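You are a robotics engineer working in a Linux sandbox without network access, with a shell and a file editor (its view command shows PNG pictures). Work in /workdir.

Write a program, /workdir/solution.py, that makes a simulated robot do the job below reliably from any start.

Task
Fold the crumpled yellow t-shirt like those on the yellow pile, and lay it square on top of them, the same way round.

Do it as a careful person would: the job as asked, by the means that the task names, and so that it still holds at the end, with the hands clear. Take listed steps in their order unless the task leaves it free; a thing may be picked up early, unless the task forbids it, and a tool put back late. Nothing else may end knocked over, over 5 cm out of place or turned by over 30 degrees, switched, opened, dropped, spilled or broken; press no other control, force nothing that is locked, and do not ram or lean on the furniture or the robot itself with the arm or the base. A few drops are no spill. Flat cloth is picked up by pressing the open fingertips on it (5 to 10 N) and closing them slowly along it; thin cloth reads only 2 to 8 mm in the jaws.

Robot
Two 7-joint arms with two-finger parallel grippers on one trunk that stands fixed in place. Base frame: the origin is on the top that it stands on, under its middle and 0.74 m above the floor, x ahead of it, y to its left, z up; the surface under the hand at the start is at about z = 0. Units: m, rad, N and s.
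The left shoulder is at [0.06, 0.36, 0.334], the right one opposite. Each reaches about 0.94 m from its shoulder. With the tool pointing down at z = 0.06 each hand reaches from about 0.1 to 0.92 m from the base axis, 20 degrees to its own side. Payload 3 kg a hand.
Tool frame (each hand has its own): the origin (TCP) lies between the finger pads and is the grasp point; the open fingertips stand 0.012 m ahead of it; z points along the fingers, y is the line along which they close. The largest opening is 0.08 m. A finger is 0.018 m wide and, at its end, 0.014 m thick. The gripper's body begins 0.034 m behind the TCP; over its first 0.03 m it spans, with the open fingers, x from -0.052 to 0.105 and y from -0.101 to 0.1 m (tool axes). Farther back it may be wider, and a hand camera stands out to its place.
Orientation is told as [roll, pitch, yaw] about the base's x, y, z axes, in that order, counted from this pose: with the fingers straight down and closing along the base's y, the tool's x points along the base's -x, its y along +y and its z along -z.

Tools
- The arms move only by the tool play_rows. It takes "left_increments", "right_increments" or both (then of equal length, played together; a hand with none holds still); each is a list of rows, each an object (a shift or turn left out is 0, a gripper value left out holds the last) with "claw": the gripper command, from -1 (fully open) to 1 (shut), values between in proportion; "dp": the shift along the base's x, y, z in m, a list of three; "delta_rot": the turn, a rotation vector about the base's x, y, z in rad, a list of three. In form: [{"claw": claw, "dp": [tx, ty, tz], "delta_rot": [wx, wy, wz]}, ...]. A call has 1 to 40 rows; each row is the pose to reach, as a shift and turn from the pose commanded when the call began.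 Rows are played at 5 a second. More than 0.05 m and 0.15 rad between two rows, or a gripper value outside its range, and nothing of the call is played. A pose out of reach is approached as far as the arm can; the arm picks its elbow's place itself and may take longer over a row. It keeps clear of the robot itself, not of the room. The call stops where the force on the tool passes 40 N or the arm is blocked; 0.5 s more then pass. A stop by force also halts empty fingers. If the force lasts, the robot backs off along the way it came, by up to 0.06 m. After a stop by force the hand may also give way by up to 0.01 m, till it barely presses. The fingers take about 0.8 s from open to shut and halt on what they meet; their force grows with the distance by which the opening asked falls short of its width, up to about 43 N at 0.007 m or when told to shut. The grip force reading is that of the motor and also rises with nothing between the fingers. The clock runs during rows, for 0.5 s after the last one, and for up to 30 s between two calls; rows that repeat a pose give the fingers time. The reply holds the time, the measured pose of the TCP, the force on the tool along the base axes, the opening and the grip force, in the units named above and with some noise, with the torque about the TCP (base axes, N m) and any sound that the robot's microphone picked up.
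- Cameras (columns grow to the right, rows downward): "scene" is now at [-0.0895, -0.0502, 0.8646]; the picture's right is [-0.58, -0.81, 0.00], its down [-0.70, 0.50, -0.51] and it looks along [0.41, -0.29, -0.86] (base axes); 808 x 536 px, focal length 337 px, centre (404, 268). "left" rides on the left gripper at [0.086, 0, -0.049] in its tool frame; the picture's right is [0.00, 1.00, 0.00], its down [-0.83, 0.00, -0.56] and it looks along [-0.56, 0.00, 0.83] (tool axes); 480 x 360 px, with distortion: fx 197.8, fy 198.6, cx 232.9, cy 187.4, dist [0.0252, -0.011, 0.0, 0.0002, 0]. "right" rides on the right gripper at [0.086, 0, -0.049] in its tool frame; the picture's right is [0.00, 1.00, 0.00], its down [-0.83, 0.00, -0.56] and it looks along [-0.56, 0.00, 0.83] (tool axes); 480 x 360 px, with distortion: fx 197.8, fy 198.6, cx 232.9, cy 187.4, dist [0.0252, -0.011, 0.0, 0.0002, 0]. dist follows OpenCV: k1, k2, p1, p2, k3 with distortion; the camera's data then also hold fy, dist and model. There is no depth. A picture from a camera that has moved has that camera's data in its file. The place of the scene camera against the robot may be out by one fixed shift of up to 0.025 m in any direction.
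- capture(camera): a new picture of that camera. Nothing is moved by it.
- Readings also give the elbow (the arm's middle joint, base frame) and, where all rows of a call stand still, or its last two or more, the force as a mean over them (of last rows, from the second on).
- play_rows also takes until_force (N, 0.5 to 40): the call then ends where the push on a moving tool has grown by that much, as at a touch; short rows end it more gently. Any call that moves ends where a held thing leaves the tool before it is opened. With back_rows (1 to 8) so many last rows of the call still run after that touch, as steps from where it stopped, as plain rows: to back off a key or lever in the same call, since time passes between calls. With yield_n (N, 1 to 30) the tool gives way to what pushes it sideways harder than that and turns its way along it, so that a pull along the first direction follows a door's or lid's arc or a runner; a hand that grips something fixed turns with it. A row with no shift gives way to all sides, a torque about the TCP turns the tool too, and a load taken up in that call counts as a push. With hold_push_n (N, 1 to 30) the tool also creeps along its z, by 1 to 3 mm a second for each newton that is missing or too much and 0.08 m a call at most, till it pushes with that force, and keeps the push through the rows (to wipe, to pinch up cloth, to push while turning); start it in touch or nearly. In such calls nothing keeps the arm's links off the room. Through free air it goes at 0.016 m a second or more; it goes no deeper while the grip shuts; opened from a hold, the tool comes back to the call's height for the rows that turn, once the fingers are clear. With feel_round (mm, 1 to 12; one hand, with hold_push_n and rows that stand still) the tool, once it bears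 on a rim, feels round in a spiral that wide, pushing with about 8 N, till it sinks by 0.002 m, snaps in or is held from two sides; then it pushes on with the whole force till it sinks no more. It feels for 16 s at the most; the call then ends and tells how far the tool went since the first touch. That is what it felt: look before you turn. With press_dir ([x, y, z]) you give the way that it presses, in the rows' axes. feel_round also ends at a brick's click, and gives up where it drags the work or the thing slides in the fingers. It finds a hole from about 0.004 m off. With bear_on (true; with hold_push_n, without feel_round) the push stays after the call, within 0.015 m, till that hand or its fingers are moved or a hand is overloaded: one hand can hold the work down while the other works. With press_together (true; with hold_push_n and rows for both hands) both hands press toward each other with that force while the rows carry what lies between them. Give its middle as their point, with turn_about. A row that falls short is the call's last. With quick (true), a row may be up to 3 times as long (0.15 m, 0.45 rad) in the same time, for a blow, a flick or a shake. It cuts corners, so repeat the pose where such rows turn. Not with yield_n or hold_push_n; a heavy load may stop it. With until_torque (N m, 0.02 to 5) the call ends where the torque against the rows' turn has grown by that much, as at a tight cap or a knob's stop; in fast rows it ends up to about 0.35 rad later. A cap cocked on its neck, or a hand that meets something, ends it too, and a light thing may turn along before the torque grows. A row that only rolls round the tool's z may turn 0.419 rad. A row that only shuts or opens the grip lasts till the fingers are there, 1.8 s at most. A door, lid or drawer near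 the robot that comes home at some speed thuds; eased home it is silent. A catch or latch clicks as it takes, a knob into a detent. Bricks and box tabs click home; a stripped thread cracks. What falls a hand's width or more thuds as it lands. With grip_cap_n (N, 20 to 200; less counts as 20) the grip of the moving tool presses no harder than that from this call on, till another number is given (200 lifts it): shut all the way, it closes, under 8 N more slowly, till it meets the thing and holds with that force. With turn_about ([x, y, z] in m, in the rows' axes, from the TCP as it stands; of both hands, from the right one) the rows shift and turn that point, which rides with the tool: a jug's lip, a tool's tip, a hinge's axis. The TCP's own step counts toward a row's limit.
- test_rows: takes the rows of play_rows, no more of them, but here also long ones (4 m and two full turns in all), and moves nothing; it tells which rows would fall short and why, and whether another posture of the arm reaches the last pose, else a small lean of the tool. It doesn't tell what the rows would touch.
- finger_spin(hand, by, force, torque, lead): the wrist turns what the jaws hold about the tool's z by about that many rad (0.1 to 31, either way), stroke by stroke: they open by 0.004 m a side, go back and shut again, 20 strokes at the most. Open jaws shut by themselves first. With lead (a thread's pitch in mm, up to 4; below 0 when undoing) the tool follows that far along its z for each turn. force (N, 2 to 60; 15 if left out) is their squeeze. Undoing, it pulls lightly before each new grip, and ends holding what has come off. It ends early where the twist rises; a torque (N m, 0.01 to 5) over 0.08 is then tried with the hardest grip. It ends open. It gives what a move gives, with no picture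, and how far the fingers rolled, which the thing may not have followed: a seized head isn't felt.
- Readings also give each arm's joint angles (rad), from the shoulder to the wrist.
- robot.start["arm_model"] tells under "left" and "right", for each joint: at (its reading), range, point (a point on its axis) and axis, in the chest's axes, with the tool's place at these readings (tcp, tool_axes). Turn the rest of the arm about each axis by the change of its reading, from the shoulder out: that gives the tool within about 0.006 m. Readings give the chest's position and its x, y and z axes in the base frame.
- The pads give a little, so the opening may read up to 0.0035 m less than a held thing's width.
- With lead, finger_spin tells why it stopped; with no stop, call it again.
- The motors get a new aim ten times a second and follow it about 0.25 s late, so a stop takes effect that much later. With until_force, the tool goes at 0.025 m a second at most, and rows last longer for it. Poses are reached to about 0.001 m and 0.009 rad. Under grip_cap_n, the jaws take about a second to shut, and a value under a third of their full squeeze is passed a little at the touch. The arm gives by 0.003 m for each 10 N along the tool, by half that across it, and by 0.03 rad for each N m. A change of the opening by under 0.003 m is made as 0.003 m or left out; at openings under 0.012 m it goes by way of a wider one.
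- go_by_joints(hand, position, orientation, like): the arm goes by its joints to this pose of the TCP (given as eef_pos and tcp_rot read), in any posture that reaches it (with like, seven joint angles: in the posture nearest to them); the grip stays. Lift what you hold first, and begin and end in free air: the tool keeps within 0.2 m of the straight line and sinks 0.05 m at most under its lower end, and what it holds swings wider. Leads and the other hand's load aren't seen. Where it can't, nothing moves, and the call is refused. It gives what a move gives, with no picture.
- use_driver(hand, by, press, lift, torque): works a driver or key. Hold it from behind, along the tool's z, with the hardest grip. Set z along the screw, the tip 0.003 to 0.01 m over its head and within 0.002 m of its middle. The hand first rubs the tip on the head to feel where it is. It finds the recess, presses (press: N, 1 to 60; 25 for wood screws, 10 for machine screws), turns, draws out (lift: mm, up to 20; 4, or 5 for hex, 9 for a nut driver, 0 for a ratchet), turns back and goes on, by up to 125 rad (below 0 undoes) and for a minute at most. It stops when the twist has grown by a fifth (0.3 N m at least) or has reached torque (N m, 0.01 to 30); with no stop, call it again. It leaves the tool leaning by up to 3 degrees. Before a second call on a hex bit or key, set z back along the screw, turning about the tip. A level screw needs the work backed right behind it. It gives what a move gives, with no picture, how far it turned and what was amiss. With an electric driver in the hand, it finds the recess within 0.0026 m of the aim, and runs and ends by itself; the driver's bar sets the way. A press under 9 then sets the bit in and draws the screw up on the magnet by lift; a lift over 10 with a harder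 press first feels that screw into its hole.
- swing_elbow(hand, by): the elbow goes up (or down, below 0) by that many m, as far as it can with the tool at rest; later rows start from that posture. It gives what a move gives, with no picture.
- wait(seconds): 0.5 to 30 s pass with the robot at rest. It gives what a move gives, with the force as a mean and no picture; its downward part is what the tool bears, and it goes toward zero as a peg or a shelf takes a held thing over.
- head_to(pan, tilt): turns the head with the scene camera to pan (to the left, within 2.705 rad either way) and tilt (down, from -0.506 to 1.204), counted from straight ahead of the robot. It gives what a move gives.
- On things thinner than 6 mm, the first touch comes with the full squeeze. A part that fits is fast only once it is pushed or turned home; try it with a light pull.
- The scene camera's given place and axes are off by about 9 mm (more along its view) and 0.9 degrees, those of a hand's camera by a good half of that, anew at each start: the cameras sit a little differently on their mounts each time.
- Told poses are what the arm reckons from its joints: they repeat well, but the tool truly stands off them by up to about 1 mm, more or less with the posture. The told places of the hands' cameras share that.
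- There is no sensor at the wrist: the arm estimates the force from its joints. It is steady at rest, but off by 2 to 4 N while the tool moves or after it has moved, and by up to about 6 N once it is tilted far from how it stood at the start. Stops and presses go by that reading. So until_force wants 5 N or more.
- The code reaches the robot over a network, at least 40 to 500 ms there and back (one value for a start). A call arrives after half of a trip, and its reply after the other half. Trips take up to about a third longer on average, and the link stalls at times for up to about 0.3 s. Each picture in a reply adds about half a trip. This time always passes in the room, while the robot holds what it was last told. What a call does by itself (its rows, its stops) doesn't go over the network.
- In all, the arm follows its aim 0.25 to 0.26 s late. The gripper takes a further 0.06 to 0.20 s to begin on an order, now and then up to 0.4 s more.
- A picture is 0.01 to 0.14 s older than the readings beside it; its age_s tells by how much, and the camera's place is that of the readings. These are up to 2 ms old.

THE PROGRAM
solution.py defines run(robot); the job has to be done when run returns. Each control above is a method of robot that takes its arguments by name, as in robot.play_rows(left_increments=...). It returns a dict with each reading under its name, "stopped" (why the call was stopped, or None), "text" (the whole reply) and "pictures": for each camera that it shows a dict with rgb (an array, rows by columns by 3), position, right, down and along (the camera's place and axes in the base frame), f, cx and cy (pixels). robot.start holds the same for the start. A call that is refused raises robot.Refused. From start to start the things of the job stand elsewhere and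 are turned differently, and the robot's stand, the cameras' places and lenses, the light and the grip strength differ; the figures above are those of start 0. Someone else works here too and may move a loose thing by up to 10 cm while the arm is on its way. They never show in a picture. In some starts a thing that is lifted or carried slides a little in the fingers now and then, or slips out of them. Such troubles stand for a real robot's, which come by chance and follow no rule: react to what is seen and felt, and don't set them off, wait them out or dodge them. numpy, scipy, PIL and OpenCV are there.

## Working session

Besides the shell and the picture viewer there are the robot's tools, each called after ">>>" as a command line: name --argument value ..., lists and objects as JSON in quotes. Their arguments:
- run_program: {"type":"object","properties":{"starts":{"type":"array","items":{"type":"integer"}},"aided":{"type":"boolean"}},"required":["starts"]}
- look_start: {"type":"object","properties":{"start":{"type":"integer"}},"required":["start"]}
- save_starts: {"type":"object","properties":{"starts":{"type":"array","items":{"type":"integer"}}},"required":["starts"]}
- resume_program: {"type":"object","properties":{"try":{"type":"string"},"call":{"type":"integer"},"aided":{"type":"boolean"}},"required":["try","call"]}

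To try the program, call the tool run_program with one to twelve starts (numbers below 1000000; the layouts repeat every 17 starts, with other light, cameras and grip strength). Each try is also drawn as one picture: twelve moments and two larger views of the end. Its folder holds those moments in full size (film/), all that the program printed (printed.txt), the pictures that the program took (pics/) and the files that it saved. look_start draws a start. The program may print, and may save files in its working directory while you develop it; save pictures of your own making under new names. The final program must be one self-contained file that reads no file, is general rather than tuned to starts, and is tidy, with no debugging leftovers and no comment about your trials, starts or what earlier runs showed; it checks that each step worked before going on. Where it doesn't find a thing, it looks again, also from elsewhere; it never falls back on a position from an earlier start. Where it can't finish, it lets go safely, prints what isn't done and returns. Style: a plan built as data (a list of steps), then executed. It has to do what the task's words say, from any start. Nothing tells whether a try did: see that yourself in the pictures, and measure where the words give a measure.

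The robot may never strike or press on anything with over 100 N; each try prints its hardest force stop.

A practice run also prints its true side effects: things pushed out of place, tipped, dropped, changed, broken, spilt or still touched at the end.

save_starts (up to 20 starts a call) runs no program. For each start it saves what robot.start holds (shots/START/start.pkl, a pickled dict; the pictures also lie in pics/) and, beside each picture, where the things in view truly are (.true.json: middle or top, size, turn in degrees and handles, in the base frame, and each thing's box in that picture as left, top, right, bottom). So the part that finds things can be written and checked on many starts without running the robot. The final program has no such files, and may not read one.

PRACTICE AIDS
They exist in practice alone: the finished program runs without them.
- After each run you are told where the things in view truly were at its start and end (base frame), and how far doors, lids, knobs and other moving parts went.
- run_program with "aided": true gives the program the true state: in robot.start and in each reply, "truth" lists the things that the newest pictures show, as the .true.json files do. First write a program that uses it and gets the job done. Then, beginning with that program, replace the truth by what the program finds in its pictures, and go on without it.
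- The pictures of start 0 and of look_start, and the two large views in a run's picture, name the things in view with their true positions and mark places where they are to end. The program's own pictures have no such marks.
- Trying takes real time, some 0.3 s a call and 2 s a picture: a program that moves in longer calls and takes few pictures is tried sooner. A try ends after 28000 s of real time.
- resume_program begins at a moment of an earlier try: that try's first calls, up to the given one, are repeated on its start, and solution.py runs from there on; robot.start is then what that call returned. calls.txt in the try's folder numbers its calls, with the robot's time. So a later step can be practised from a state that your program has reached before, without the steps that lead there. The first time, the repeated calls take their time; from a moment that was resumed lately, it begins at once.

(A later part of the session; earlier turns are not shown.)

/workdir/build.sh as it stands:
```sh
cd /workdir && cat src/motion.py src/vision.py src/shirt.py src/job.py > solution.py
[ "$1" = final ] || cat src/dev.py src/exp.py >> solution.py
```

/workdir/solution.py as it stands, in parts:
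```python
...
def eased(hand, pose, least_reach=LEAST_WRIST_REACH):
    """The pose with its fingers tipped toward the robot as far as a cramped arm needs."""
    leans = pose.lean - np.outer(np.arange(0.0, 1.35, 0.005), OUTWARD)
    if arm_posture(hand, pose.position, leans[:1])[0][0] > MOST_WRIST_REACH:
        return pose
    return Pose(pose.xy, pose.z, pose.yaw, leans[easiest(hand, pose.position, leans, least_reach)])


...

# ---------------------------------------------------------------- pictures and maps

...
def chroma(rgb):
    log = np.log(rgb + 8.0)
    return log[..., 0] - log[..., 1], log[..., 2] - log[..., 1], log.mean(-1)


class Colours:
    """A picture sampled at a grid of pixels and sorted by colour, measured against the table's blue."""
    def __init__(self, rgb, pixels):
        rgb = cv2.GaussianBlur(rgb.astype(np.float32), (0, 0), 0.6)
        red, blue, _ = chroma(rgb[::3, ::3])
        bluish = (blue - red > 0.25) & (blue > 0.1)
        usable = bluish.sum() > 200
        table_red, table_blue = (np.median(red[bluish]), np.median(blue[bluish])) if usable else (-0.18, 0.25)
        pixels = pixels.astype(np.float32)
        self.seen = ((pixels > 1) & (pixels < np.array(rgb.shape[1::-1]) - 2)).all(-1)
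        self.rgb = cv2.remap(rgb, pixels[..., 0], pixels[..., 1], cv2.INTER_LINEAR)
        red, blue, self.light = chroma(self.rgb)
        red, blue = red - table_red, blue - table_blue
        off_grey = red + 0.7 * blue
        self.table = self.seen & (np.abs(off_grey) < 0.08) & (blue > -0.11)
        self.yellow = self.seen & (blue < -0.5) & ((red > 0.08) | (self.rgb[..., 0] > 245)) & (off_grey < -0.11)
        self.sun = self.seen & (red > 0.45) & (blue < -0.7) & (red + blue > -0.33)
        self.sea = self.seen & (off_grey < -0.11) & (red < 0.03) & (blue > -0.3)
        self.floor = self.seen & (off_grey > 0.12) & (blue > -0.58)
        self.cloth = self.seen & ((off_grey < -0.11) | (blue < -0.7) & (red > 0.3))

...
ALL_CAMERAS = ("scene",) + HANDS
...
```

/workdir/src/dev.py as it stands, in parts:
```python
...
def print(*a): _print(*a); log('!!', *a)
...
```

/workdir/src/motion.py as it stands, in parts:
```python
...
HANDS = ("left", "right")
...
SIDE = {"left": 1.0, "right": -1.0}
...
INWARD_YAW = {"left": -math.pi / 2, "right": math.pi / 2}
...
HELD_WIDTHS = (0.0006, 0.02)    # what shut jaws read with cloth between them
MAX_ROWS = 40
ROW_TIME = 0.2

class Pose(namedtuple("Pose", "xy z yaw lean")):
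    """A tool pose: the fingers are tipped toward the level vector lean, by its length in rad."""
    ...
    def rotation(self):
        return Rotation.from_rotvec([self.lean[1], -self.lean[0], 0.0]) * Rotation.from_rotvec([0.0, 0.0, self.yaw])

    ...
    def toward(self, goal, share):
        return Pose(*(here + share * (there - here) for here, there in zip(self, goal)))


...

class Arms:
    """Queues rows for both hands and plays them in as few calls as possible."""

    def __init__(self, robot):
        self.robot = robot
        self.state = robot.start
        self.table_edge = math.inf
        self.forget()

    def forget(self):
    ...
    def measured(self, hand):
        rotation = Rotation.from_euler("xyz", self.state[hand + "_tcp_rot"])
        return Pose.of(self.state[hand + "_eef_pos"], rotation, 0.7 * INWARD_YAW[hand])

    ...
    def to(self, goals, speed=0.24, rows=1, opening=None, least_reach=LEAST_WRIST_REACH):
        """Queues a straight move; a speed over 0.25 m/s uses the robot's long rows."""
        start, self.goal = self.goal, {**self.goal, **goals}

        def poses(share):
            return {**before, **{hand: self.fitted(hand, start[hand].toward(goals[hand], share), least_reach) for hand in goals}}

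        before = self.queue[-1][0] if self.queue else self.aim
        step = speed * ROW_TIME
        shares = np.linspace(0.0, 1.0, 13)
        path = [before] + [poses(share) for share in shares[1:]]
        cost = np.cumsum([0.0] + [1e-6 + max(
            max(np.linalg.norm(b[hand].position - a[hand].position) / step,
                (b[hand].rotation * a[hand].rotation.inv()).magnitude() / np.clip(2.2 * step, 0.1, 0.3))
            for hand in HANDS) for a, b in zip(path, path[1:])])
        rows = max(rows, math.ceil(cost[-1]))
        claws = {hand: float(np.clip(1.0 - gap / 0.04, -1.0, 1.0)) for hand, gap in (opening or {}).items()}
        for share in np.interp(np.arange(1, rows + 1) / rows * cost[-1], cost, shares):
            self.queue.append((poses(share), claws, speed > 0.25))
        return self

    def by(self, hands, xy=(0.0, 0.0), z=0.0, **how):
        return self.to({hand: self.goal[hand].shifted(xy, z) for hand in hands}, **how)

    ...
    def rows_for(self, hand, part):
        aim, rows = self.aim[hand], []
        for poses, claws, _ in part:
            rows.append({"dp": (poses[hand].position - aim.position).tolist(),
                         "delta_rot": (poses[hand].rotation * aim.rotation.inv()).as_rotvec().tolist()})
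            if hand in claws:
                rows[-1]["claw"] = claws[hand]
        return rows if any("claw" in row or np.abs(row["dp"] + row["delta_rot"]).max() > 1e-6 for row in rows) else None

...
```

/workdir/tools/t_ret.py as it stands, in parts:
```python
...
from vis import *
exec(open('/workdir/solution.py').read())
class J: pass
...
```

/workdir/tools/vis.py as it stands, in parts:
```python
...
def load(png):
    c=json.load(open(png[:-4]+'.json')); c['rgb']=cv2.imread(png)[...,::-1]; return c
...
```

View /workdir/pics/o.png

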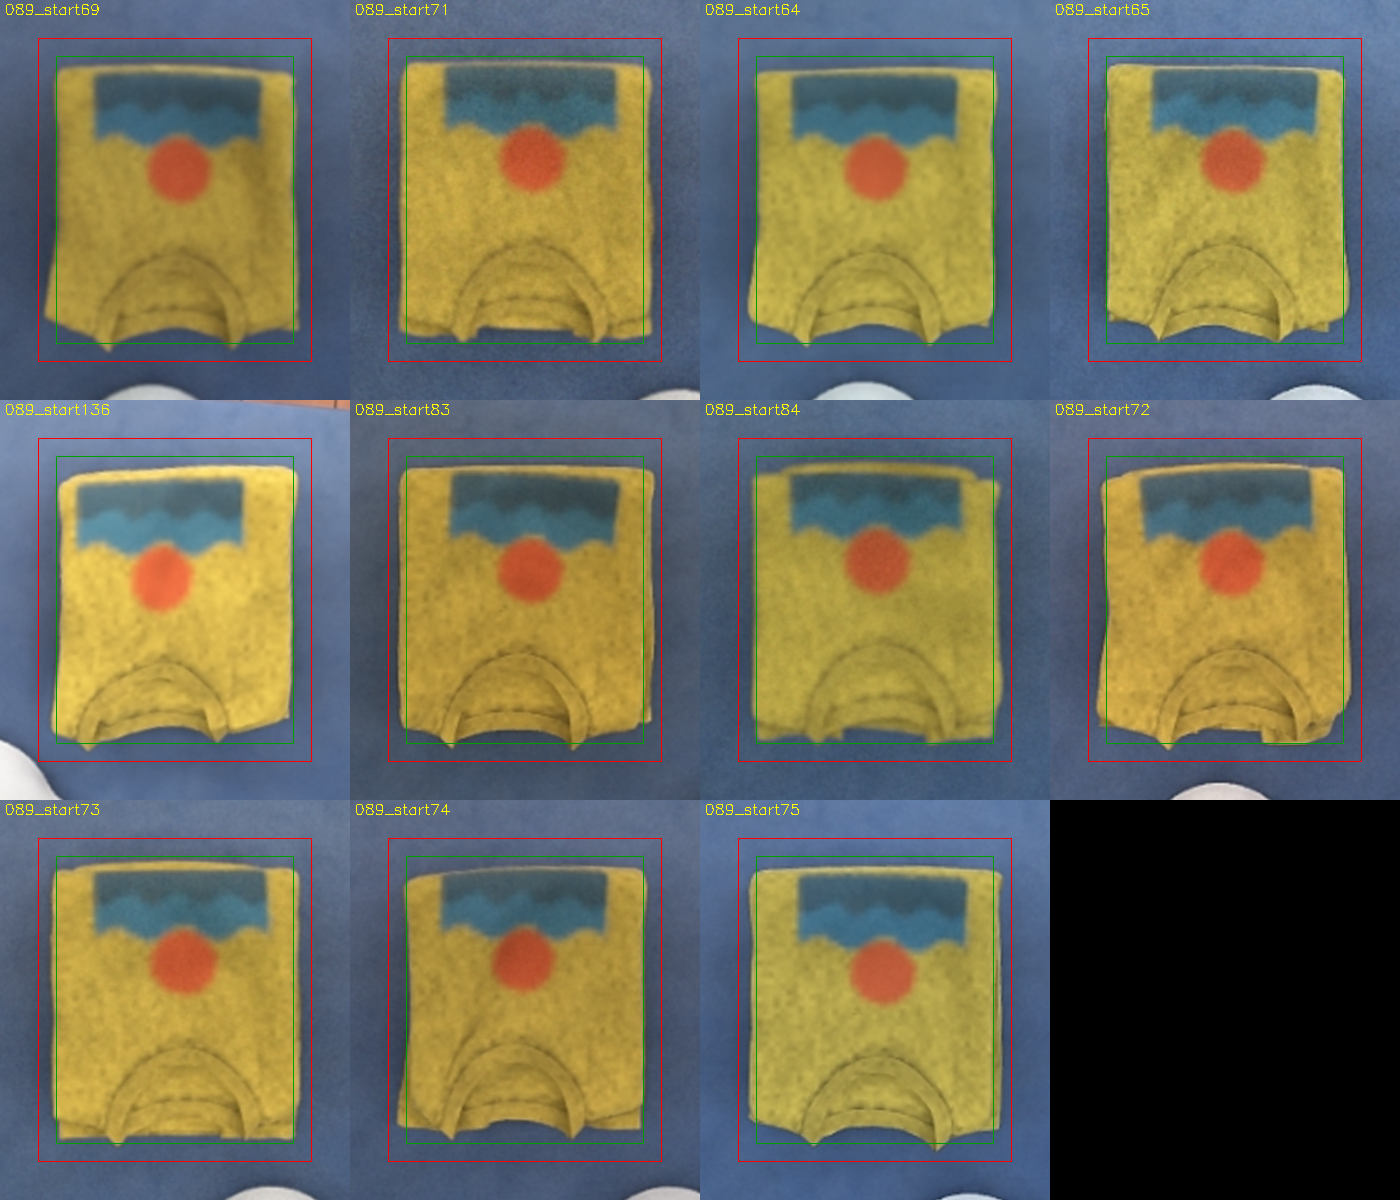

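```bash
cd /workdir && cp solution.py old/solution_final2.py && python3 - <<'EOF'
p='src/motion.py'; s=open(p).read()
old=s[s.index('        before = self.queue[-1][0] if self.queue else self.aim\n'):s.index('    def by(self')]
new='''        before, step = self.last_row(), speed * ROW_TIME
        shares = np.linspace(0.0, 1.0, 13)
        path = [before] + [poses(share) for share in shares[1:]]
        cost = np.cumsum([0.0] + [1e-6 + rows_between(a, b, step, np.clip(2.2 * step, 0.1, 0.3)) for a, b in zip(path, path[1:])])
        rows = max(rows, math.ceil(cost[-1]))
        claws = {hand: float(np.clip(1.0 - gap / 0.04, -1.0, 1.0)) for hand, gap in (opening or {}).items()}
        for share in np.interp(np.arange(1, rows + 1) / rows * cost[-1], cost, shares):
            self.add_row(poses(share), claws, speed > 0.25)
        return self

    def last_row(self):
        return self.queue[-1][0] if self.queue else self.aim

    def add_row(self, poses, claws, quick):
        """Queues a row, in parts where it is longer than the robot takes."""
        before = self.last_row()
        parts = max(1, math.ceil(rows_between(before, poses, MAX_SHIFT, MAX_TURN) / (3 if quick else 1)))
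        for part in range(1, parts + 1):
            self.queue.append(({hand: before[hand].toward(poses[hand], part / parts) for hand in HANDS}, claws, quick))

'''
s=s.replace(old,new)
s=s.replace('MAX_ROWS = 40\n','MAX_ROWS, MAX_SHIFT, MAX_TURN = 40, 0.0495, 0.135\n')
s=s.replace('''class Arms:
''','''def rows_between(first, second, shift, turn):
    """How many rows of at most that shift and turn lead from one pair of poses to another."""
    return max(max(np.linalg.norm(second[hand].position - first[hand].position) / shift,
                   (second[hand].rotation * first[hand].rotation.inv()).magnitude() / turn) for hand in HANDS)


class Arms:
''')
open(p,'w').write(s)
EOF
sh build.sh final; diff old/solution_final2.py solution.py
cat > tools/t_rows.py <<'EOF'
import sys,numpy as np
exec(open(sys.argv[1]).read())
rng=np.random.default_rng(0); bad=0; N=1500; worst=np.zeros(2)
def rp(h,wild):
    return Pose((rng.uniform(.2,.7),SIDE[h]*rng.uniform(-.15,.65)),rng.uniform(.02,.45),0.7*INWARD_YAW[h]+rng.uniform(-1.6,1.6) if wild else 0.0,rng.uniform(-.7,.7,2)*wild)
for k in range(N):
    wild=k%2; s={}
    for h in HANDS:
        p=rp(h,wild); s[h+'_eef_pos']=p.position; s[h+'_tcp_rot']=p.rotation.as_euler('xyz')
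    class R: start=s
    a=Arms(R); speed=rng.choice([.1,.24,.5,.6]); a.to({h:rp(h,1) for h in HANDS},speed=speed); m=np.zeros(2)
    for h in HANDS:
        rows=[{'dp':[0,0,0],'delta_rot':[0,0,0]}]+a.rows_for(h,a.queue)
        for u,v in zip(rows,rows[1:]):
            m=np.maximum(m,[np.linalg.norm(np.subtract(v['dp'],u['dp']))/.05,(Rotation.from_rotvec(v['delta_rot'])*Rotation.from_rotvec(u['delta_rot']).inv()).magnitude()/.15])
    m/=3 if speed>.25 else 1; bad+=m.max()>1; worst=np.maximum(worst,m)
print(sys.argv[1],'moves that would be refused:',bad,'of',N,'worst share of the limits',worst.round(3))
EOF
python3 tools/t_rows.py old/solution_final2.py & python3 tools/t_rows.py solution.py; wait
```

```text
65c65
< MAX_ROWS = 40
---
> MAX_ROWS, MAX_SHIFT, MAX_TURN = 40, 0.0495, 0.135
137a138,143
> def rows_between(first, second, shift, turn):
>     """How many rows of at most that shift and turn lead from one pair of poses to another."""
>     return max(max(np.linalg.norm(second[hand].position - first[hand].position) / shift,
>                    (second[hand].rotation * first[hand].rotation.inv()).magnitude() / turn) for hand in HANDS)
> 
> 
174,175c180
<         before = self.queue[-1][0] if self.queue else self.aim
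<         step = speed * ROW_TIME
---
>         before, step = self.last_row(), speed * ROW_TIME
178,181c183
<         cost = np.cumsum([0.0] + [1e-6 + max(
<             max(np.linalg.norm(b[hand].position - a[hand].position) / step,
<                 (b[hand].rotation * a[hand].rotation.inv()).magnitude() / np.clip(2.2 * step, 0.1, 0.3))
<             for hand in HANDS) for a, b in zip(path, path[1:])])
---
>         cost = np.cumsum([0.0] + [1e-6 + rows_between(a, b, step, np.clip(2.2 * step, 0.1, 0.3)) for a, b in zip(path, path[1:])])
185c187
<             self.queue.append((poses(share), claws, speed > 0.25))
---
>             self.add_row(poses(share), claws, speed > 0.25)
186a189,198
> 
>     def last_row(self):
>         return self.queue[-1][0] if self.queue else self.aim
> 
>     def add_row(self, poses, claws, quick):
>         """Queues a row, in parts where it is longer than the robot takes."""
>         before = self.last_row()
>         parts = max(1, math.ceil(rows_between(before, poses, MAX_SHIFT, MAX_TURN) / (3 if quick else 1)))
>         for part in range(1, parts + 1):
>             self.queue.append(({hand: before[hand].toward(poses[hand], part / parts) for hand in HANDS}, claws, quick))
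old/solution_final2.py moves that would be refused: 402 of 1500 worst share of the limits [1.059 8.999]
solution.py moves that would be refused: 0 of 1500 worst share of the limits [0.958 0.9  ]
```

>>> save_starts --starts '[1000,1001,1002,1003,1004,1005,1006,1007,1008,1009,1010,1011,1012,1013,1014,1015,1016,1017,1018,1019]'

```text
shots/1000: start.pkl, pics/000_scene.true.json, pics/000_right.true.json, pics/000_left.true.json
shots/1001: start.pkl, pics/000_scene.true.json, pics/000_right.true.json, pics/000_left.true.json
shots/1002: start.pkl, pics/000_scene.true.json, pics/000_right.true.json, pics/000_left.true.json
shots/1003: start.pkl, pics/000_scene.true.json, pics/000_right.true.json, pics/000_left.true.json
shots/1004: start.pkl, pics/000_scene.true.json, pics/000_right.true.json, pics/000_left.true.json
shots/1005: start.pkl, pics/000_scene.true.json, pics/000_right.true.json, pics/000_left.true.json
shots/1006: start.pkl, pics/000_scene.true.json, pics/000_right.true.json, pics/000_left.true.json
shots/1007: start.pkl, pics/000_scene.true.json, pics/000_right.true.json, pics/000_left.true.json
shots/1008: start.pkl, pics/000_scene.true.json, pics/000_right.true.json, pics/000_left.true.json
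shots/1009: start.pkl, pics/000_scene.true.json, pics/000_right.true.json, pics/000_left.true.json
shots/1010: start.pkl, pics/000_scene.true.json, pics/000_right.true.json, pics/000_left.true.json
shots/1011: start.pkl, pics/000_scene.true.json, pics/000_right.true.json, pics/000_left.true.json
shots/1012: start.pkl, pics/000_scene.true.json, pics/000_right.true.json, pics/000_left.true.json
shots/1013: start.pkl, pics/000_scene.true.json, pics/000_right.true.json, pics/000_left.true.json
shots/1014: start.pkl, pics/000_scene.true.json, pics/000_right.true.json, pics/000_left.true.json
shots/1015: start.pkl, pics/000_scene.true.json, pics/000_right.true.json, pics/000_left.true.json
shots/1016: start.pkl, pics/000_scene.true.json, pics/000_right.true.json, pics/000_left.true.json
shots/1017: start.pkl, pics/000_scene.true.json, pics/000_right.true.json, pics/000_left.true.json
shots/1018: start.pkl, pics/000_scene.true.json, pics/000_right.true.json, pics/000_left.true.json
shots/1019: start.pkl, pics/000_scene.true.json, pics/000_right.true.json, pics/000_left.true.json
```

>>> save_starts --starts '[1020,1021,1022,1023,1024,1025,1026,1027,1028,1029,1030,1031,1032,1033,1034,1035,1036,1037,1038,1039]'

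```text
shots/1020: start.pkl, pics/000_scene.true.json, pics/000_right.true.json, pics/000_left.true.json
shots/1021: start.pkl, pics/000_scene.true.json, pics/000_right.true.json, pics/000_left.true.json
shots/1022: start.pkl, pics/000_scene.true.json, pics/000_right.true.json, pics/000_left.true.json
shots/1023: start.pkl, pics/000_scene.true.json, pics/000_right.true.json, pics/000_left.true.json
shots/1024: start.pkl, pics/000_scene.true.json, pics/000_right.true.json, pics/000_left.true.json
shots/1025: start.pkl, pics/000_scene.true.json, pics/000_right.true.json, pics/000_left.true.json
shots/1026: start.pkl, pics/000_scene.true.json, pics/000_right.true.json, pics/000_left.true.json
shots/1027: start.pkl, pics/000_scene.true.json, pics/000_right.true.json, pics/000_left.true.json
shots/1028: start.pkl, pics/000_scene.true.json, pics/000_right.true.json, pics/000_left.true.json
shots/1029: start.pkl, pics/000_scene.true.json, pics/000_right.true.json, pics/000_left.true.json
shots/1030: start.pkl, pics/000_scene.true.json, pics/000_right.true.json, pics/000_left.true.json
shots/1031: start.pkl, pics/000_scene.true.json, pics/000_right.true.json, pics/000_left.true.json
shots/1032: start.pkl, pics/000_scene.true.json, pics/000_right.true.json, pics/000_left.true.json
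shots/1033: start.pkl, pics/000_scene.true.json, pics/000_right.true.json, pics/000_left.true.json
shots/1034: start.pkl, pics/000_scene.true.json, pics/000_right.true.json, pics/000_left.true.json
shots/1035: start.pkl, pics/000_scene.true.json, pics/000_right.true.json, pics/000_left.true.json
shots/1036: start.pkl, pics/000_scene.true.json, pics/000_right.true.json, pics/000_left.true.json
shots/1037: start.pkl, pics/000_scene.true.json, pics/000_right.true.json, pics/000_left.true.json
shots/1038: start.pkl, pics/000_scene.true.json, pics/000_right.true.json, pics/000_left.true.json
shots/1039: start.pkl, pics/000_scene.true.json, pics/000_right.true.json, pics/000_left.true.json
```

>>> save_starts --starts '[1040,1041,1042,1043,1044,1045,1046,1047,1048,1049,1050,1051,1052,1053,1054,1055,1056,1057,1058,1059]'

```text
shots/1040: start.pkl, pics/000_scene.true.json, pics/000_right.true.json, pics/000_left.true.json
shots/1041: start.pkl, pics/000_scene.true.json, pics/000_right.true.json, pics/000_left.true.json
shots/1042: start.pkl, pics/000_scene.true.json, pics/000_right.true.json, pics/000_left.true.json
shots/1043: start.pkl, pics/000_scene.true.json, pics/000_right.true.json, pics/000_left.true.json
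shots/1044: start.pkl, pics/000_scene.true.json, pics/000_right.true.json, pics/000_left.true.json
shots/1045: start.pkl, pics/000_scene.true.json, pics/000_right.true.json, pics/000_left.true.json
shots/1046: start.pkl, pics/000_scene.true.json, pics/000_right.true.json, pics/000_left.true.json
shots/1047: start.pkl, pics/000_scene.true.json, pics/000_right.true.json, pics/000_left.true.json
shots/1048: start.pkl, pics/000_scene.true.json, pics/000_right.true.json, pics/000_left.true.json
shots/1049: start.pkl, pics/000_scene.true.json, pics/000_right.true.json, pics/000_left.true.json
shots/1050: start.pkl, pics/000_scene.true.json, pics/000_right.true.json, pics/000_left.true.json
shots/1051: start.pkl, pics/000_scene.true.json, pics/000_right.true.json, pics/000_left.true.json
shots/1052: start.pkl, pics/000_scene.true.json, pics/000_right.true.json, pics/000_left.true.json
shots/1053: start.pkl, pics/000_scene.true.json, pics/000_right.true.json, pics/000_left.true.json
shots/1054: start.pkl, pics/000_scene.true.json, pics/000_right.true.json, pics/000_left.true.json
shots/1055: start.pkl, pics/000_scene.true.json, pics/000_right.true.json, pics/000_left.true.json
shots/1056: start.pkl, pics/000_scene.true.json, pics/000_right.true.json, pics/000_left.true.json
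shots/1057: start.pkl, pics/000_scene.true.json, pics/000_right.true.json, pics/000_left.true.json
shots/1058: start.pkl, pics/000_scene.true.json, pics/000_right.true.json, pics/000_left.true.json
shots/1059: start.pkl, pics/000_scene.true.json, pics/000_right.true.json, pics/000_left.true.json
```

>>> save_starts --starts '[1060,1061,1062,1063,1064,1065,1066,1067,1068,1069,1070,1071,1072,1073,1074,1075,1076,1077,1078,1079]'

```text
shots/1060: start.pkl, pics/000_scene.true.json, pics/000_right.true.json, pics/000_left.true.json
shots/1061: start.pkl, pics/000_scene.true.json, pics/000_right.true.json, pics/000_left.true.json
shots/1062: start.pkl, pics/000_scene.true.json, pics/000_right.true.json, pics/000_left.true.json
shots/1063: start.pkl, pics/000_scene.true.json, pics/000_right.true.json, pics/000_left.true.json
shots/1064: start.pkl, pics/000_scene.true.json, pics/000_right.true.json, pics/000_left.true.json
shots/1065: start.pkl, pics/000_scene.true.json, pics/000_right.true.json, pics/000_left.true.json
shots/1066: start.pkl, pics/000_scene.true.json, pics/000_right.true.json, pics/000_left.true.json
shots/1067: start.pkl, pics/000_scene.true.json, pics/000_right.true.json, pics/000_left.true.json
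shots/1068: start.pkl, pics/000_scene.true.json, pics/000_right.true.json, pics/000_left.true.json
shots/1069: start.pkl, pics/000_scene.true.json, pics/000_right.true.json, pics/000_left.true.json
shots/1070: start.pkl, pics/000_scene.true.json, pics/000_right.true.json, pics/000_left.true.json
shots/1071: start.pkl, pics/000_scene.true.json, pics/000_right.true.json, pics/000_left.true.json
shots/1072: start.pkl, pics/000_scene.true.json, pics/000_right.true.json, pics/000_left.true.json
shots/1073: start.pkl, pics/000_scene.true.json, pics/000_right.true.json, pics/000_left.true.json
shots/1074: start.pkl, pics/000_scene.true.json, pics/000_right.true.json, pics/000_left.true.json
shots/1075: start.pkl, pics/000_scene.true.json, pics/000_right.true.json, pics/000_left.true.json
shots/1076: start.pkl, pics/000_scene.true.json, pics/000_right.true.json, pics/000_left.true.json
shots/1077: start.pkl, pics/000_scene.true.json, pics/000_right.true.json, pics/000_left.true.json
shots/1078: start.pkl, pics/000_scene.true.json, pics/000_right.true.json, pics/000_left.true.json
shots/1079: start.pkl, pics/000_scene.true.json, pics/000_right.true.json, pics/000_left.true.json
```

```bash
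cd /workdir && cat > tools/t_extreme.py <<'EOF'
import pickle,glob,json,numpy as np
exec(open('/workdir/solution.py').read())
rows={}; S={}
for n in range(1000,1080):
    s=S[n]=pickle.load(open(f'/workdir/shots/{n}/start.pkl','rb')); r={}
    r['cramp_l'],r['cramp_r']=(np.linalg.norm(eased(h,Pose(s[h+'_eef_pos'][:2],s[h+'_eef_pos'][2],0)).lean) for h in HANDS)
    r['hands_apart']=np.linalg.norm(np.subtract(s['left_eef_pos'],s['right_eef_pos']))
    r['left_y']=s['left_eef_pos'][1]; r['right_y']=s['right_eef_pos'][1]
    for k,v in zip('xyz',s['pictures']['scene']['position']): r['cam_'+k]=v
    r['f']=s['pictures']['scene']['f']
    rgb=s['pictures']['scene']['rgb'].astype(np.float32); px=np.stack(np.meshgrid(np.arange(rgb.shape[1]),np.arange(rgb.shape[0])),-1)
    c=Colours(rgb,px); t=np.median(c.rgb[c.table],axis=0); y=np.median(c.rgb[c.yellow],axis=0)
    r['table_light']=t.mean(); r['table_red'],r['table_blue'],_=chroma(t); r['yellow_r']=y[0]; r['saturated']=(c.rgb[c.yellow][:,0]>250).mean()
    g=rgb.mean(-1); r['noise']=np.median(np.abs(g-cv2.GaussianBlur(g,(0,0),1.5))[c.table])/t.mean()
    r['shade']=np.ptp(np.percentile(c.light[c.table],[3,97]))
    for h in HANDS: r['light_'+h]=s['pictures'][h]['rgb'].mean()
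    rows[n]=r
for k in rows[1000]:
    o=sorted(rows,key=lambda n:rows[n][k]); print(f'{k:12}',' '.join(f'{n}:{rows[n][k]:.3f}' for n in o[:3]),' | med %.3f | '%rows[o[40]][k],' '.join(f'{n}:{rows[n][k]:.3f}' for n in o[-3:]))
piles=set()
for n in rows:
    for cam in ALL_CAMERAS:
        t=json.load(open(f'/workdir/shots/{n}/pics/000_{cam}.true.json')); t=t if isinstance(t,list) else t.get('things',t)
        for o in t:
            if o['name'].startswith('folded'): piles.add(tuple(o['centre']))
print(sorted(p for p in piles if p[2]>0.02))
ims=[cv2.putText(cv2.resize(S[n]['pictures']['scene']['rgb'][...,::-1],(160,106),interpolation=cv2.INTER_AREA),str(n),(2,12),0,.4,(0,255,255)) for n in rows]
cv2.imwrite('/workdir/pics/o.png',np.vstack([np.hstack(ims[i:i+10]) for i in range(0,80,10)]))
EOF
python3 tools/t_extreme.py
```

```text
cramp_l      1000:0.000 1001:0.000 1002:0.000  | med 0.000 |  1040:0.160 1052:0.220 1069:0.525
cramp_r      1000:0.000 1001:0.000 1002:0.000  | med 0.000 |  1037:0.095 1071:0.160 1003:0.180
hands_apart  1062:0.360 1012:0.392 1069:0.399  | med 0.487 |  1047:0.573 1038:0.586 1019:0.589
left_y       1054:-0.088 1020:-0.068 1037:-0.064  | med 0.345 |  1018:0.552 1019:0.559 1005:0.565
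right_y      1054:-0.543 1037:-0.534 1003:-0.532  | med -0.127 |  1070:0.090 1073:0.100 1069:0.105
cam_x        1065:-0.107 1059:-0.107 1018:-0.098  | med -0.088 |  1068:-0.075 1012:-0.074 1076:-0.073
cam_y        1021:-0.052 1072:-0.048 1065:-0.045  | med 0.005 |  1018:0.039 1025:0.041 1059:0.047
cam_z        1074:0.849 1026:0.850 1050:0.850  | med 0.856 |  1078:0.866 1072:0.867 1029:0.867
f            1006:302.200 1001:302.300 1031:303.400  | med 355.600 |  1046:413.600 1036:415.500 1048:416.100
table_light  1071:71.565 1035:77.141 1042:79.003  | med 94.761 |  1025:116.179 1066:116.734 1063:121.688
table_red    1064:-0.234 1049:-0.233 1033:-0.225  | med -0.165 |  1069:-0.101 1034:-0.099 1003:-0.090
table_blue   1008:0.141 1056:0.145 1000:0.149  | med 0.217 |  1077:0.278 1058:0.279 1028:0.310
yellow_r     1071:135.644 1059:139.681 1012:147.225  | med 170.786 |  1066:216.912 1063:223.709 1054:227.924
saturated    1000:0.000 1001:0.000 1002:0.000  | med 0.000 |  1016:0.018 1063:0.163 1054:0.212
noise        1063:0.005 1003:0.005 1033:0.005  | med 0.009 |  1009:0.015 1018:0.016 1022:0.017
shade        1053:0.524 1030:0.549 1012:0.555  | med 0.604 |  1076:0.665 1023:0.675 1018:0.686
light_left   1078:81.532 1001:88.315 1022:89.289  | med 111.194 |  1051:131.047 1031:133.032 1033:139.506
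light_right  1049:85.603 1078:86.775 1071:89.991  | med 108.230 |  1063:133.365 1014:133.442 1043:136.916
[(0.255, 0.205, 0.031), (0.305, 0.355, 0.031), (0.305, 0.455, 0.031), (0.305, 0.505, 0.031), (0.305, 0.555, 0.031), (0.305, 0.605, 0.031), (0.305, 0.655, 0.031)]
```

View /workdir/pics/o.png

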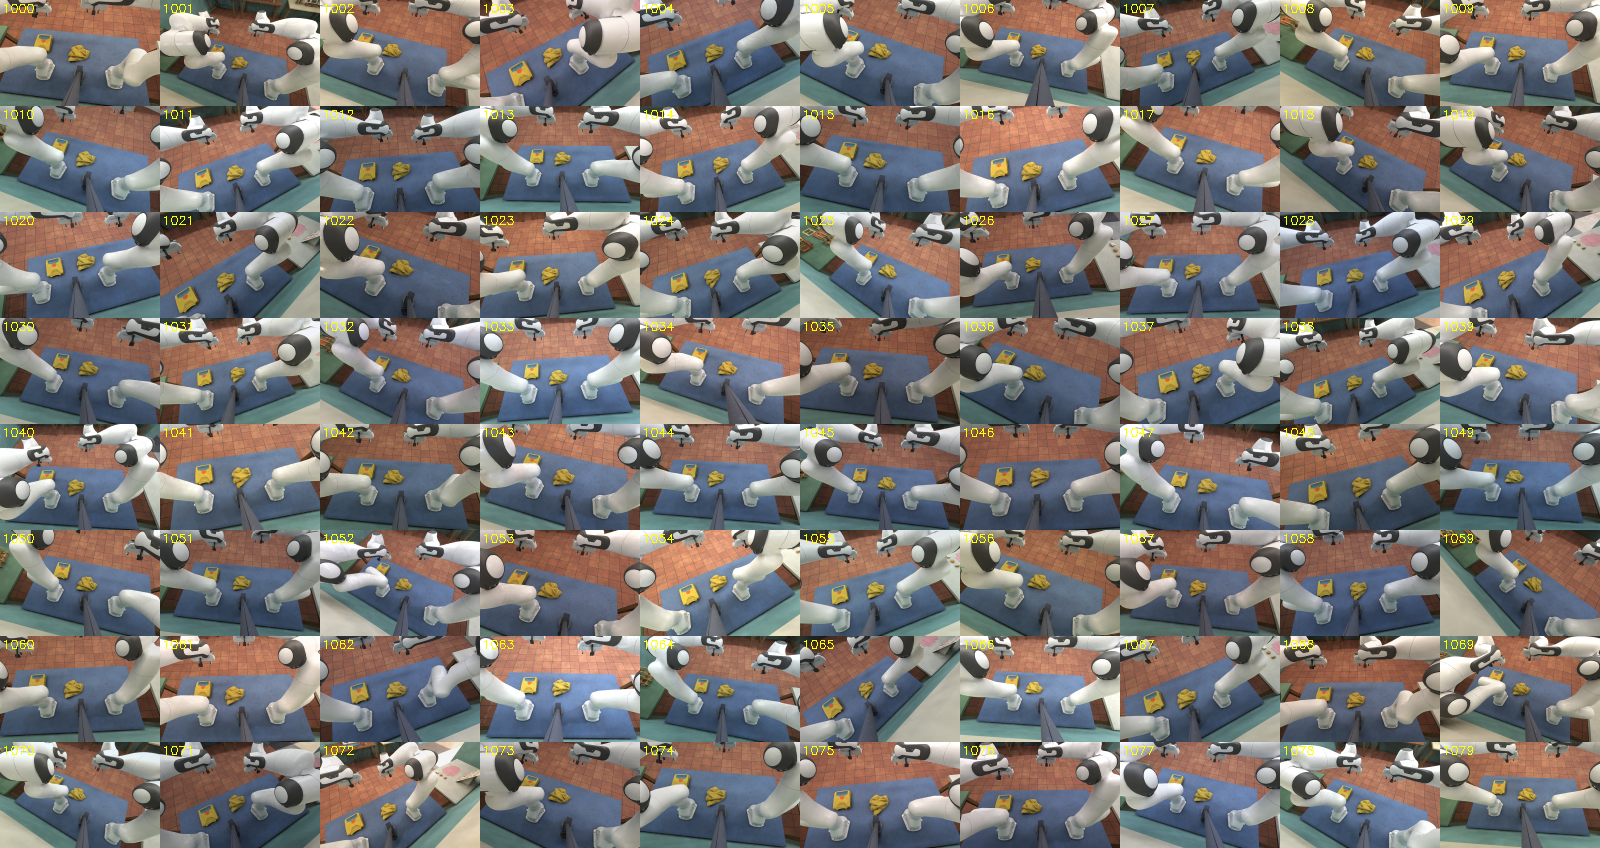

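>>> run_program --starts '[1069,1003,1054,1063,1071,1008,1028,1022,1048,1006,1062,1078]'

```text
start 1069: the program ran to its end; ended at 349 s after 133 calls; force stops 0; side effects: none; picture: runs/095_start1069/film.png
truly, at the start (base frame, m): yellow t-shirt middle [0.214, 0.126, 0.026], its own corners (two of the hem, then the upper outer ends) [[0.195, 0.13, 0.001], [0.236, 0.077, 0.001], [0.263, 0.045, 0.005], [0.139, 0.19, 0.001]], the middle of its top edge [0.229, 0.012, 0.001], 24% lying open; folded yellow t-shirt middle [0.305, 0.555, 0.031], turned 91.0 degrees; folded yellow t-shirt middle [0.295, 0.551, 0.01], turned 89.0 degrees
truly, at the end (base frame, m): yellow t-shirt middle [0.319, 0.559, 0.054], its own corners (two of the hem, then the upper outer ends) [[0.211, 0.52, 0.053], [0.221, 0.593, 0.054], [0.296, 0.512, 0.049], [0.302, 0.612, 0.057]], the middle of its top edge [0.218, 0.555, 0.056], 27% lying open; folded yellow t-shirt middle [0.311, 0.558, 0.031], turned 90.0 degrees; folded yellow t-shirt middle [0.3, 0.554, 0.01], turned 88.0 degrees
The shirt lies folded on the pile.

start 1003: the program ran to its end; ended at 319 s after 138 calls; force stops 3, the hardest at 40 N; side effects: none; picture: runs/095_start1003/film.png
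truly, at the start (base frame, m): yellow t-shirt middle [0.245, -0.162, 0.026], its own corners (two of the hem, then the upper outer ends) [[0.227, -0.155, 0.001], [0.26, -0.213, 0.001], [0.281, -0.25, 0.005], [0.181, -0.087, 0.001]], the middle of its top edge [0.243, -0.277, 0.001], 24% lying open; folded yellow t-shirt middle [0.255, 0.205, 0.031], turned 91.0 degrees; folded yellow t-shirt middle [0.245, 0.201, 0.01], turned 89.0 degrees
truly, at the end (base frame, m): yellow t-shirt middle [0.29, 0.206, 0.053], its own corners (two of the hem, then the upper outer ends) [[0.2, 0.15, 0.048], [0.2, 0.243, 0.051], [0.247, 0.162, 0.048], [0.255, 0.243, 0.06]], the middle of its top edge [0.174, 0.197, 0.043], 30% lying open; folded yellow t-shirt middle [0.274, 0.203, 0.031], turned 95.0 degrees; folded yellow t-shirt middle [0.26, 0.201, 0.01], turned 91.0 degrees
The shirt lies folded on the pile.

start 1054: the program ran to its end; ended at 339 s after 140 calls; force stops 1, the hardest at 40 N; side effects: none; picture: runs/095_start1054/film.png
truly, at the start (base frame, m): yellow t-shirt middle [0.245, -0.162, 0.026], its own corners (two of the hem, then the upper outer ends) [[0.227, -0.155, 0.001], [0.26, -0.213, 0.001], [0.281, -0.25, 0.005], [0.181, -0.087, 0.001]], the middle of its top edge [0.243, -0.277, 0.001], 24% lying open
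truly, at the end (base frame, m): yellow t-shirt middle [0.273, 0.204, 0.053], its own corners (two of the hem, then the upper outer ends) [[0.165, 0.176, 0.05], [0.174, 0.247, 0.052], [0.24, 0.153, 0.052], [0.254, 0.26, 0.06]], the middle of its top edge [0.167, 0.221, 0.049], 27% lying open; folded yellow t-shirt middle [0.265, 0.209, 0.031], turned 87.0 degrees; folded yellow t-shirt middle [0.25, 0.214, 0.01], turned 82.0 degrees
Couldn't keep the pile square: a hand fell short
The shirt lies folded on the pile.

start 1063: the program ran to its end; ended at 289 s after 120 calls; force stops 1, the hardest at 40 N; side effects: none; picture: runs/095_start1063/film.png
truly, at the start (base frame, m): yellow t-shirt middle [0.285, -0.027, 0.026], its own corners (two of the hem, then the upper outer ends) [[0.267, -0.025, 0.001], [0.313, -0.073, 0.001], [0.342, -0.103, 0.005], [0.204, 0.03, 0.001]], the middle of its top edge [0.312, -0.139, 0.001], 24% lying open
truly, at the end (base frame, m): yellow t-shirt middle [0.32, 0.35, 0.053], its own corners (two of the hem, then the upper outer ends) [[0.225, 0.305, 0.048], [0.234, 0.387, 0.049], [0.27, 0.322, 0.049], [0.296, 0.403, 0.06]], the middle of its top edge [0.207, 0.355, 0.043], 29% lying open; folded yellow t-shirt middle [0.305, 0.355, 0.031], turned 91.0 degrees; folded yellow t-shirt middle [0.295, 0.351, 0.01], turned 89.0 degrees
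The shirt lies folded on the pile.

start 1071: the program ran to its end; ended at 897 s after 317 calls; force stops 6, the hardest at 40 N; side effects: none; picture: runs/095_start1071/film.png
truly, at the start (base frame, m): yellow t-shirt middle [0.245, -0.162, 0.026], its own corners (two of the hem, then the upper outer ends) [[0.227, -0.155, 0.001], [0.26, -0.213, 0.001], [0.281, -0.25, 0.005], [0.181, -0.087, 0.001]], the middle of its top edge [0.243, -0.277, 0.001], 24% lying open
truly, at the end (base frame, m): yellow t-shirt middle [0.285, 0.201, 0.053], its own corners (two of the hem, then the upper outer ends) [[0.188, 0.152, 0.052], [0.192, 0.224, 0.051], [0.255, 0.141, 0.053], [0.253, 0.246, 0.055]], the middle of its top edge [0.176, 0.202, 0.049], 27% lying open; folded yellow t-shirt middle [0.273, 0.204, 0.031], turned 94.0 degrees; folded yellow t-shirt middle [0.26, 0.203, 0.01], turned 88.0 degrees
Couldn't fold in the first side: the first fold doesn't come out straight
Couldn't fold in the first side: the fingers missed the cloth
Couldn't fold in the first side: the fingers missed the cloth
The shirt lies folded on the pile.

start 1008: the program ran to its end; ended at 312 s after 120 calls; force stops 2, the hardest at 40 N; side effects: none; picture: runs/095_start1008/film.png
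truly, at the start (base frame, m): yellow t-shirt middle [0.249, 0.113, 0.026], its own corners (two of the hem, then the upper outer ends) [[0.233, 0.123, 0.001], [0.255, 0.06, 0.001], [0.27, 0.021, 0.005], [0.198, 0.198, 0.001]], the middle of its top edge [0.228, 0.0, 0.001], 24% lying open; folded yellow t-shirt middle [0.305, 0.455, 0.031], turned 91.0 degrees; folded yellow t-shirt middle [0.295, 0.451, 0.01], turned 89.0 degrees
truly, at the end (base frame, m): yellow t-shirt middle [0.316, 0.454, 0.054], its own corners (two of the hem, then the upper outer ends) [[0.21, 0.418, 0.049], [0.227, 0.485, 0.049], [0.297, 0.416, 0.046], [0.294, 0.502, 0.06]], the middle of its top edge [0.212, 0.452, 0.049], 28% lying open; folded yellow t-shirt middle [0.305, 0.455, 0.031], turned 91.0 degrees; folded yellow t-shirt middle [0.295, 0.451, 0.01], turned 89.0 degrees
The shirt lies folded on the pile.

start 1028: the program ran to its end; ended at 331 s after 143 calls; force stops 2, the hardest at 40 N; side effects: none; picture: runs/095_start1028/film.png
truly, at the start (base frame, m): yellow t-shirt middle [0.208, -0.048, 0.026], its own corners (two of the hem, then the upper outer ends) [[0.193, -0.036, 0.001], [0.206, -0.102, 0.001], [0.214, -0.143, 0.005], [0.17, 0.043, 0.001]], the middle of its top edge [0.17, -0.157, 0.001], 24% lying open; folded yellow t-shirt middle [0.305, 0.355, 0.031], turned 91.0 degrees; folded yellow t-shirt middle [0.295, 0.351, 0.01], turned 89.0 degrees
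truly, at the end (base frame, m): yellow t-shirt middle [0.306, 0.353, 0.052], its own corners (two of the hem, then the upper outer ends) [[0.191, 0.324, 0.049], [0.194, 0.396, 0.051], [0.29, 0.309, 0.051], [0.288, 0.399, 0.061]], the middle of its top edge [0.206, 0.358, 0.048], 27% lying open; folded yellow t-shirt middle [0.305, 0.354, 0.031], turned 91.0 degrees; folded yellow t-shirt middle [0.295, 0.35, 0.01], turned 89.0 degrees
Couldn't open the shirt out: stopped in row 3 (left hand): the held thing left the tool; the commanded pose is now the measured one
The shirt lies folded on the pile.

start 1022: the program ran to its end; ended at 439 s after 194 calls; force stops 1, the hardest at 40 N; side effects: none; picture: runs/095_start1022/film.png
truly, at the start (base frame, m): yellow t-shirt middle [0.286, 0.191, 0.026], its own corners (two of the hem, then the upper outer ends) [[0.269, 0.198, 0.001], [0.299, 0.139, 0.001], [0.318, 0.101, 0.005], [0.225, 0.268, 0.001]], the middle of its top edge [0.279, 0.076, 0.001], 24% lying open; folded yellow t-shirt middle [0.305, 0.605, 0.031], turned 91.0 degrees; folded yellow t-shirt middle [0.295, 0.601, 0.01], turned 89.0 degrees
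truly, at the end (base frame, m): yellow t-shirt middle [0.323, 0.61, 0.054], its own corners (two of the hem, then the upper outer ends) [[0.214, 0.574, 0.05], [0.233, 0.664, 0.054], [0.315, 0.569, 0.051], [0.299, 0.65, 0.063]], the middle of its top edge [0.217, 0.613, 0.059], 28% lying open; folded yellow t-shirt middle [0.31, 0.609, 0.031], turned 90.0 degrees; folded yellow t-shirt middle [0.3, 0.605, 0.01], turned 87.0 degrees
Couldn't open the shirt out: the shoulders don't come free
The shirt lies folded on the pile.

start 1048: the program ran to its end; ended at 291 s after 119 calls; force stops 0; side effects: none; picture: runs/095_start1048/film.png
truly, at the start (base frame, m): yellow t-shirt middle [0.234, -0.103, 0.026], its own corners (two of the hem, then the upper outer ends) [[0.216, -0.1, 0.001], [0.259, -0.151, 0.001], [0.286, -0.183, 0.005], [0.157, -0.042, 0.001]], the middle of its top edge [0.254, -0.216, 0.001], 24% lying open; folded yellow t-shirt middle [0.305, 0.355, 0.031], turned 91.0 degrees; folded yellow t-shirt middle [0.295, 0.351, 0.01], turned 89.0 degrees
truly, at the end (base frame, m): yellow t-shirt middle [0.314, 0.35, 0.052], its own corners (two of the hem, then the upper outer ends) [[0.211, 0.32, 0.049], [0.21, 0.384, 0.052], [0.283, 0.306, 0.058], [0.292, 0.397, 0.055]], the middle of its top edge [0.21, 0.357, 0.05], 28% lying open; folded yellow t-shirt middle [0.305, 0.355, 0.031], turned 90.0 degrees; folded yellow t-shirt middle [0.295, 0.352, 0.01], turned 88.0 degrees
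The shirt lies folded on the pile.

start 1006: the program ran to its end; ended at 315 s after 120 calls; force stops 0; side effects: none; picture: runs/095_start1006/film.png
truly, at the start (base frame, m): yellow t-shirt middle [0.182, 0.085, 0.026], its own corners (two of the hem, then the upper outer ends) [[0.163, 0.086, 0.001], [0.213, 0.042, 0.001], [0.245, 0.014, 0.005], [0.097, 0.135, 0.001]], the middle of its top edge [0.218, -0.024, 0.001], 24% lying open; folded yellow t-shirt middle [0.305, 0.505, 0.031], turned 91.0 degrees; folded yellow t-shirt middle [0.295, 0.501, 0.01], turned 89.0 degrees
truly, at the end (base frame, m): yellow t-shirt middle [0.315, 0.504, 0.055], its own corners (two of the hem, then the upper outer ends) [[0.208, 0.474, 0.051], [0.221, 0.531, 0.052], [0.292, 0.454, 0.053], [0.297, 0.552, 0.063]], the middle of its top edge [0.216, 0.501, 0.048], 26% lying open; folded yellow t-shirt middle [0.305, 0.505, 0.031], turned 91.0 degrees; folded yellow t-shirt middle [0.295, 0.501, 0.01], turned 89.0 degrees
The shirt lies folded on the pile.

start 1062: the program ran to its end; ended at 289 s after 120 calls; force stops 0; side effects: none; picture: runs/095_start1062/film.png
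truly, at the start (base frame, m): yellow t-shirt middle [0.208, -0.048, 0.026], its own corners (two of the hem, then the upper outer ends) [[0.193, -0.036, 0.001], [0.206, -0.102, 0.001], [0.214, -0.143, 0.005], [0.17, 0.043, 0.001]], the middle of its top edge [0.169, -0.157, 0.001], 24% lying open
truly, at the end (base frame, m): yellow t-shirt middle [0.323, 0.354, 0.054], its own corners (two of the hem, then the upper outer ends) [[0.225, 0.31, 0.052], [0.228, 0.39, 0.052], [0.297, 0.313, 0.047], [0.304, 0.403, 0.059]], the middle of its top edge [0.214, 0.359, 0.047], 28% lying open; folded yellow t-shirt middle [0.305, 0.355, 0.031], turned 91.0 degrees; folded yellow t-shirt middle [0.295, 0.351, 0.01], turned 88.0 degrees
The shirt lies folded on the pile.

start 1078: the program ran to its end; ended at 283 s after 121 calls; force stops 3, the hardest at 40 N; side effects: none; picture: runs/095_start1078/film.png
truly, at the start (base frame, m): yellow t-shirt middle [0.228, 0.086, 0.026], its own corners (two of the hem, then the upper outer ends) [[0.209, 0.087, 0.001], [0.256, 0.04, 0.001], [0.287, 0.011, 0.005], [0.145, 0.14, 0.001]], the middle of its top edge [0.257, -0.025, 0.001], 24% lying open; folded yellow t-shirt middle [0.305, 0.455, 0.031], turned 91.0 degrees; folded yellow t-shirt middle [0.295, 0.451, 0.01], turned 89.0 degrees
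truly, at the end (base frame, m): yellow t-shirt middle [0.307, 0.454, 0.052], its own corners (two of the hem, then the upper outer ends) [[0.205, 0.408, 0.068], [0.2, 0.479, 0.052], [0.283, 0.411, 0.049], [0.296, 0.507, 0.057]], the middle of its top edge [0.207, 0.45, 0.054], 29% lying open; folded yellow t-shirt middle [0.305, 0.455, 0.031], turned 91.0 degrees; folded yellow t-shirt middle [0.295, 0.451, 0.01], turned 89.0 degrees
The shirt lies folded on the pile.
```

```bash
cd /workdir && python3 tools/t_last.py 095_start1069 095_start1003 095_start1054 095_start1063 095_start1071 095_start1008 095_start1028 095_start1022 095_start1048 095_start1006 095_start1062 095_start1078; tail -14 runs/095_start1054/calls.txt | tr '\n' ';'; ls runs/095_start1078/film
```

```text
095_start1069 152_left.png extent 0.216 x 0.196 own 0.203 x 0.193 stray 0.003 out 0.009 [0.316 0.555] 0.1
095_start1003 158_left.png extent 0.240 x 0.210 own 0.229 x 0.202 stray 0.005 out 0.017 [0.272 0.197] 4.1
095_start1054 162_left.png extent 0.223 x 0.191 own 0.209 x 0.184 stray 0.005 out 0.003 [0.263 0.201] -2.6
095_start1063 140_left.png extent 0.234 x 0.206 own 0.224 x 0.203 stray 0.003 out 0.014 [0.302 0.343] -0.1
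095_start1071 342_left.png extent 0.228 x 0.196 own 0.215 x 0.192 stray 0.003 out 0.010 [0.271 0.21 ] 3.4
095_start1008 142_left.png extent 0.223 x 0.203 own 0.209 x 0.199 stray 0.003 out 0.012 [0.305 0.448] 2.4
095_start1028 162_left.png extent 0.230 x 0.203 own 0.225 x 0.196 stray 0.005 out 0.013 [0.293 0.347] 0.6
095_start1022 217_left.png extent 0.226 x 0.203 own 0.215 x 0.200 stray 0.001 out 0.009 [0.313 0.609] 0.2
095_start1048 139_left.png extent 0.220 x 0.202 own 0.208 x 0.193 stray 0.009 out 0.012 [0.303 0.352] -0.1
095_start1006 139_left.png extent 0.218 x 0.203 own 0.212 x 0.198 stray 0.004 out 0.008 [0.312 0.502] -0.4
095_start1062 139_left.png extent 0.235 x 0.210 own 0.223 x 0.206 stray 0.004 out 0.012 [0.303 0.348] 1.8
095_start1078 141_left.png extent 0.221 x 0.200 own 0.213 x 0.195 stray 0.005 out 0.011 [0.307 0.443] 2.4
127 309.9 s wait;128 310.0 s capture;129 313.9 s play_rows;130 321.8 s play_rows;131 325.6 s play_rows;132 325.6 s capture;133 326.9 s play_rows;134 329.0 s play_rows;135 330.1 s wait;136 332.2 s play_rows;137 334.5 s go_by_joints;138 337.1 s play_rows;139 337.1 s capture;140 339.4 s play_rows;00_0s.png
01_16s.png
02_33s.png
03_59s.png
04_84s.png
05_106s.png
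06_125s.png
07_149s.png
08_175s.png
09_208s.png
10_243s.png
11_283s.png
```

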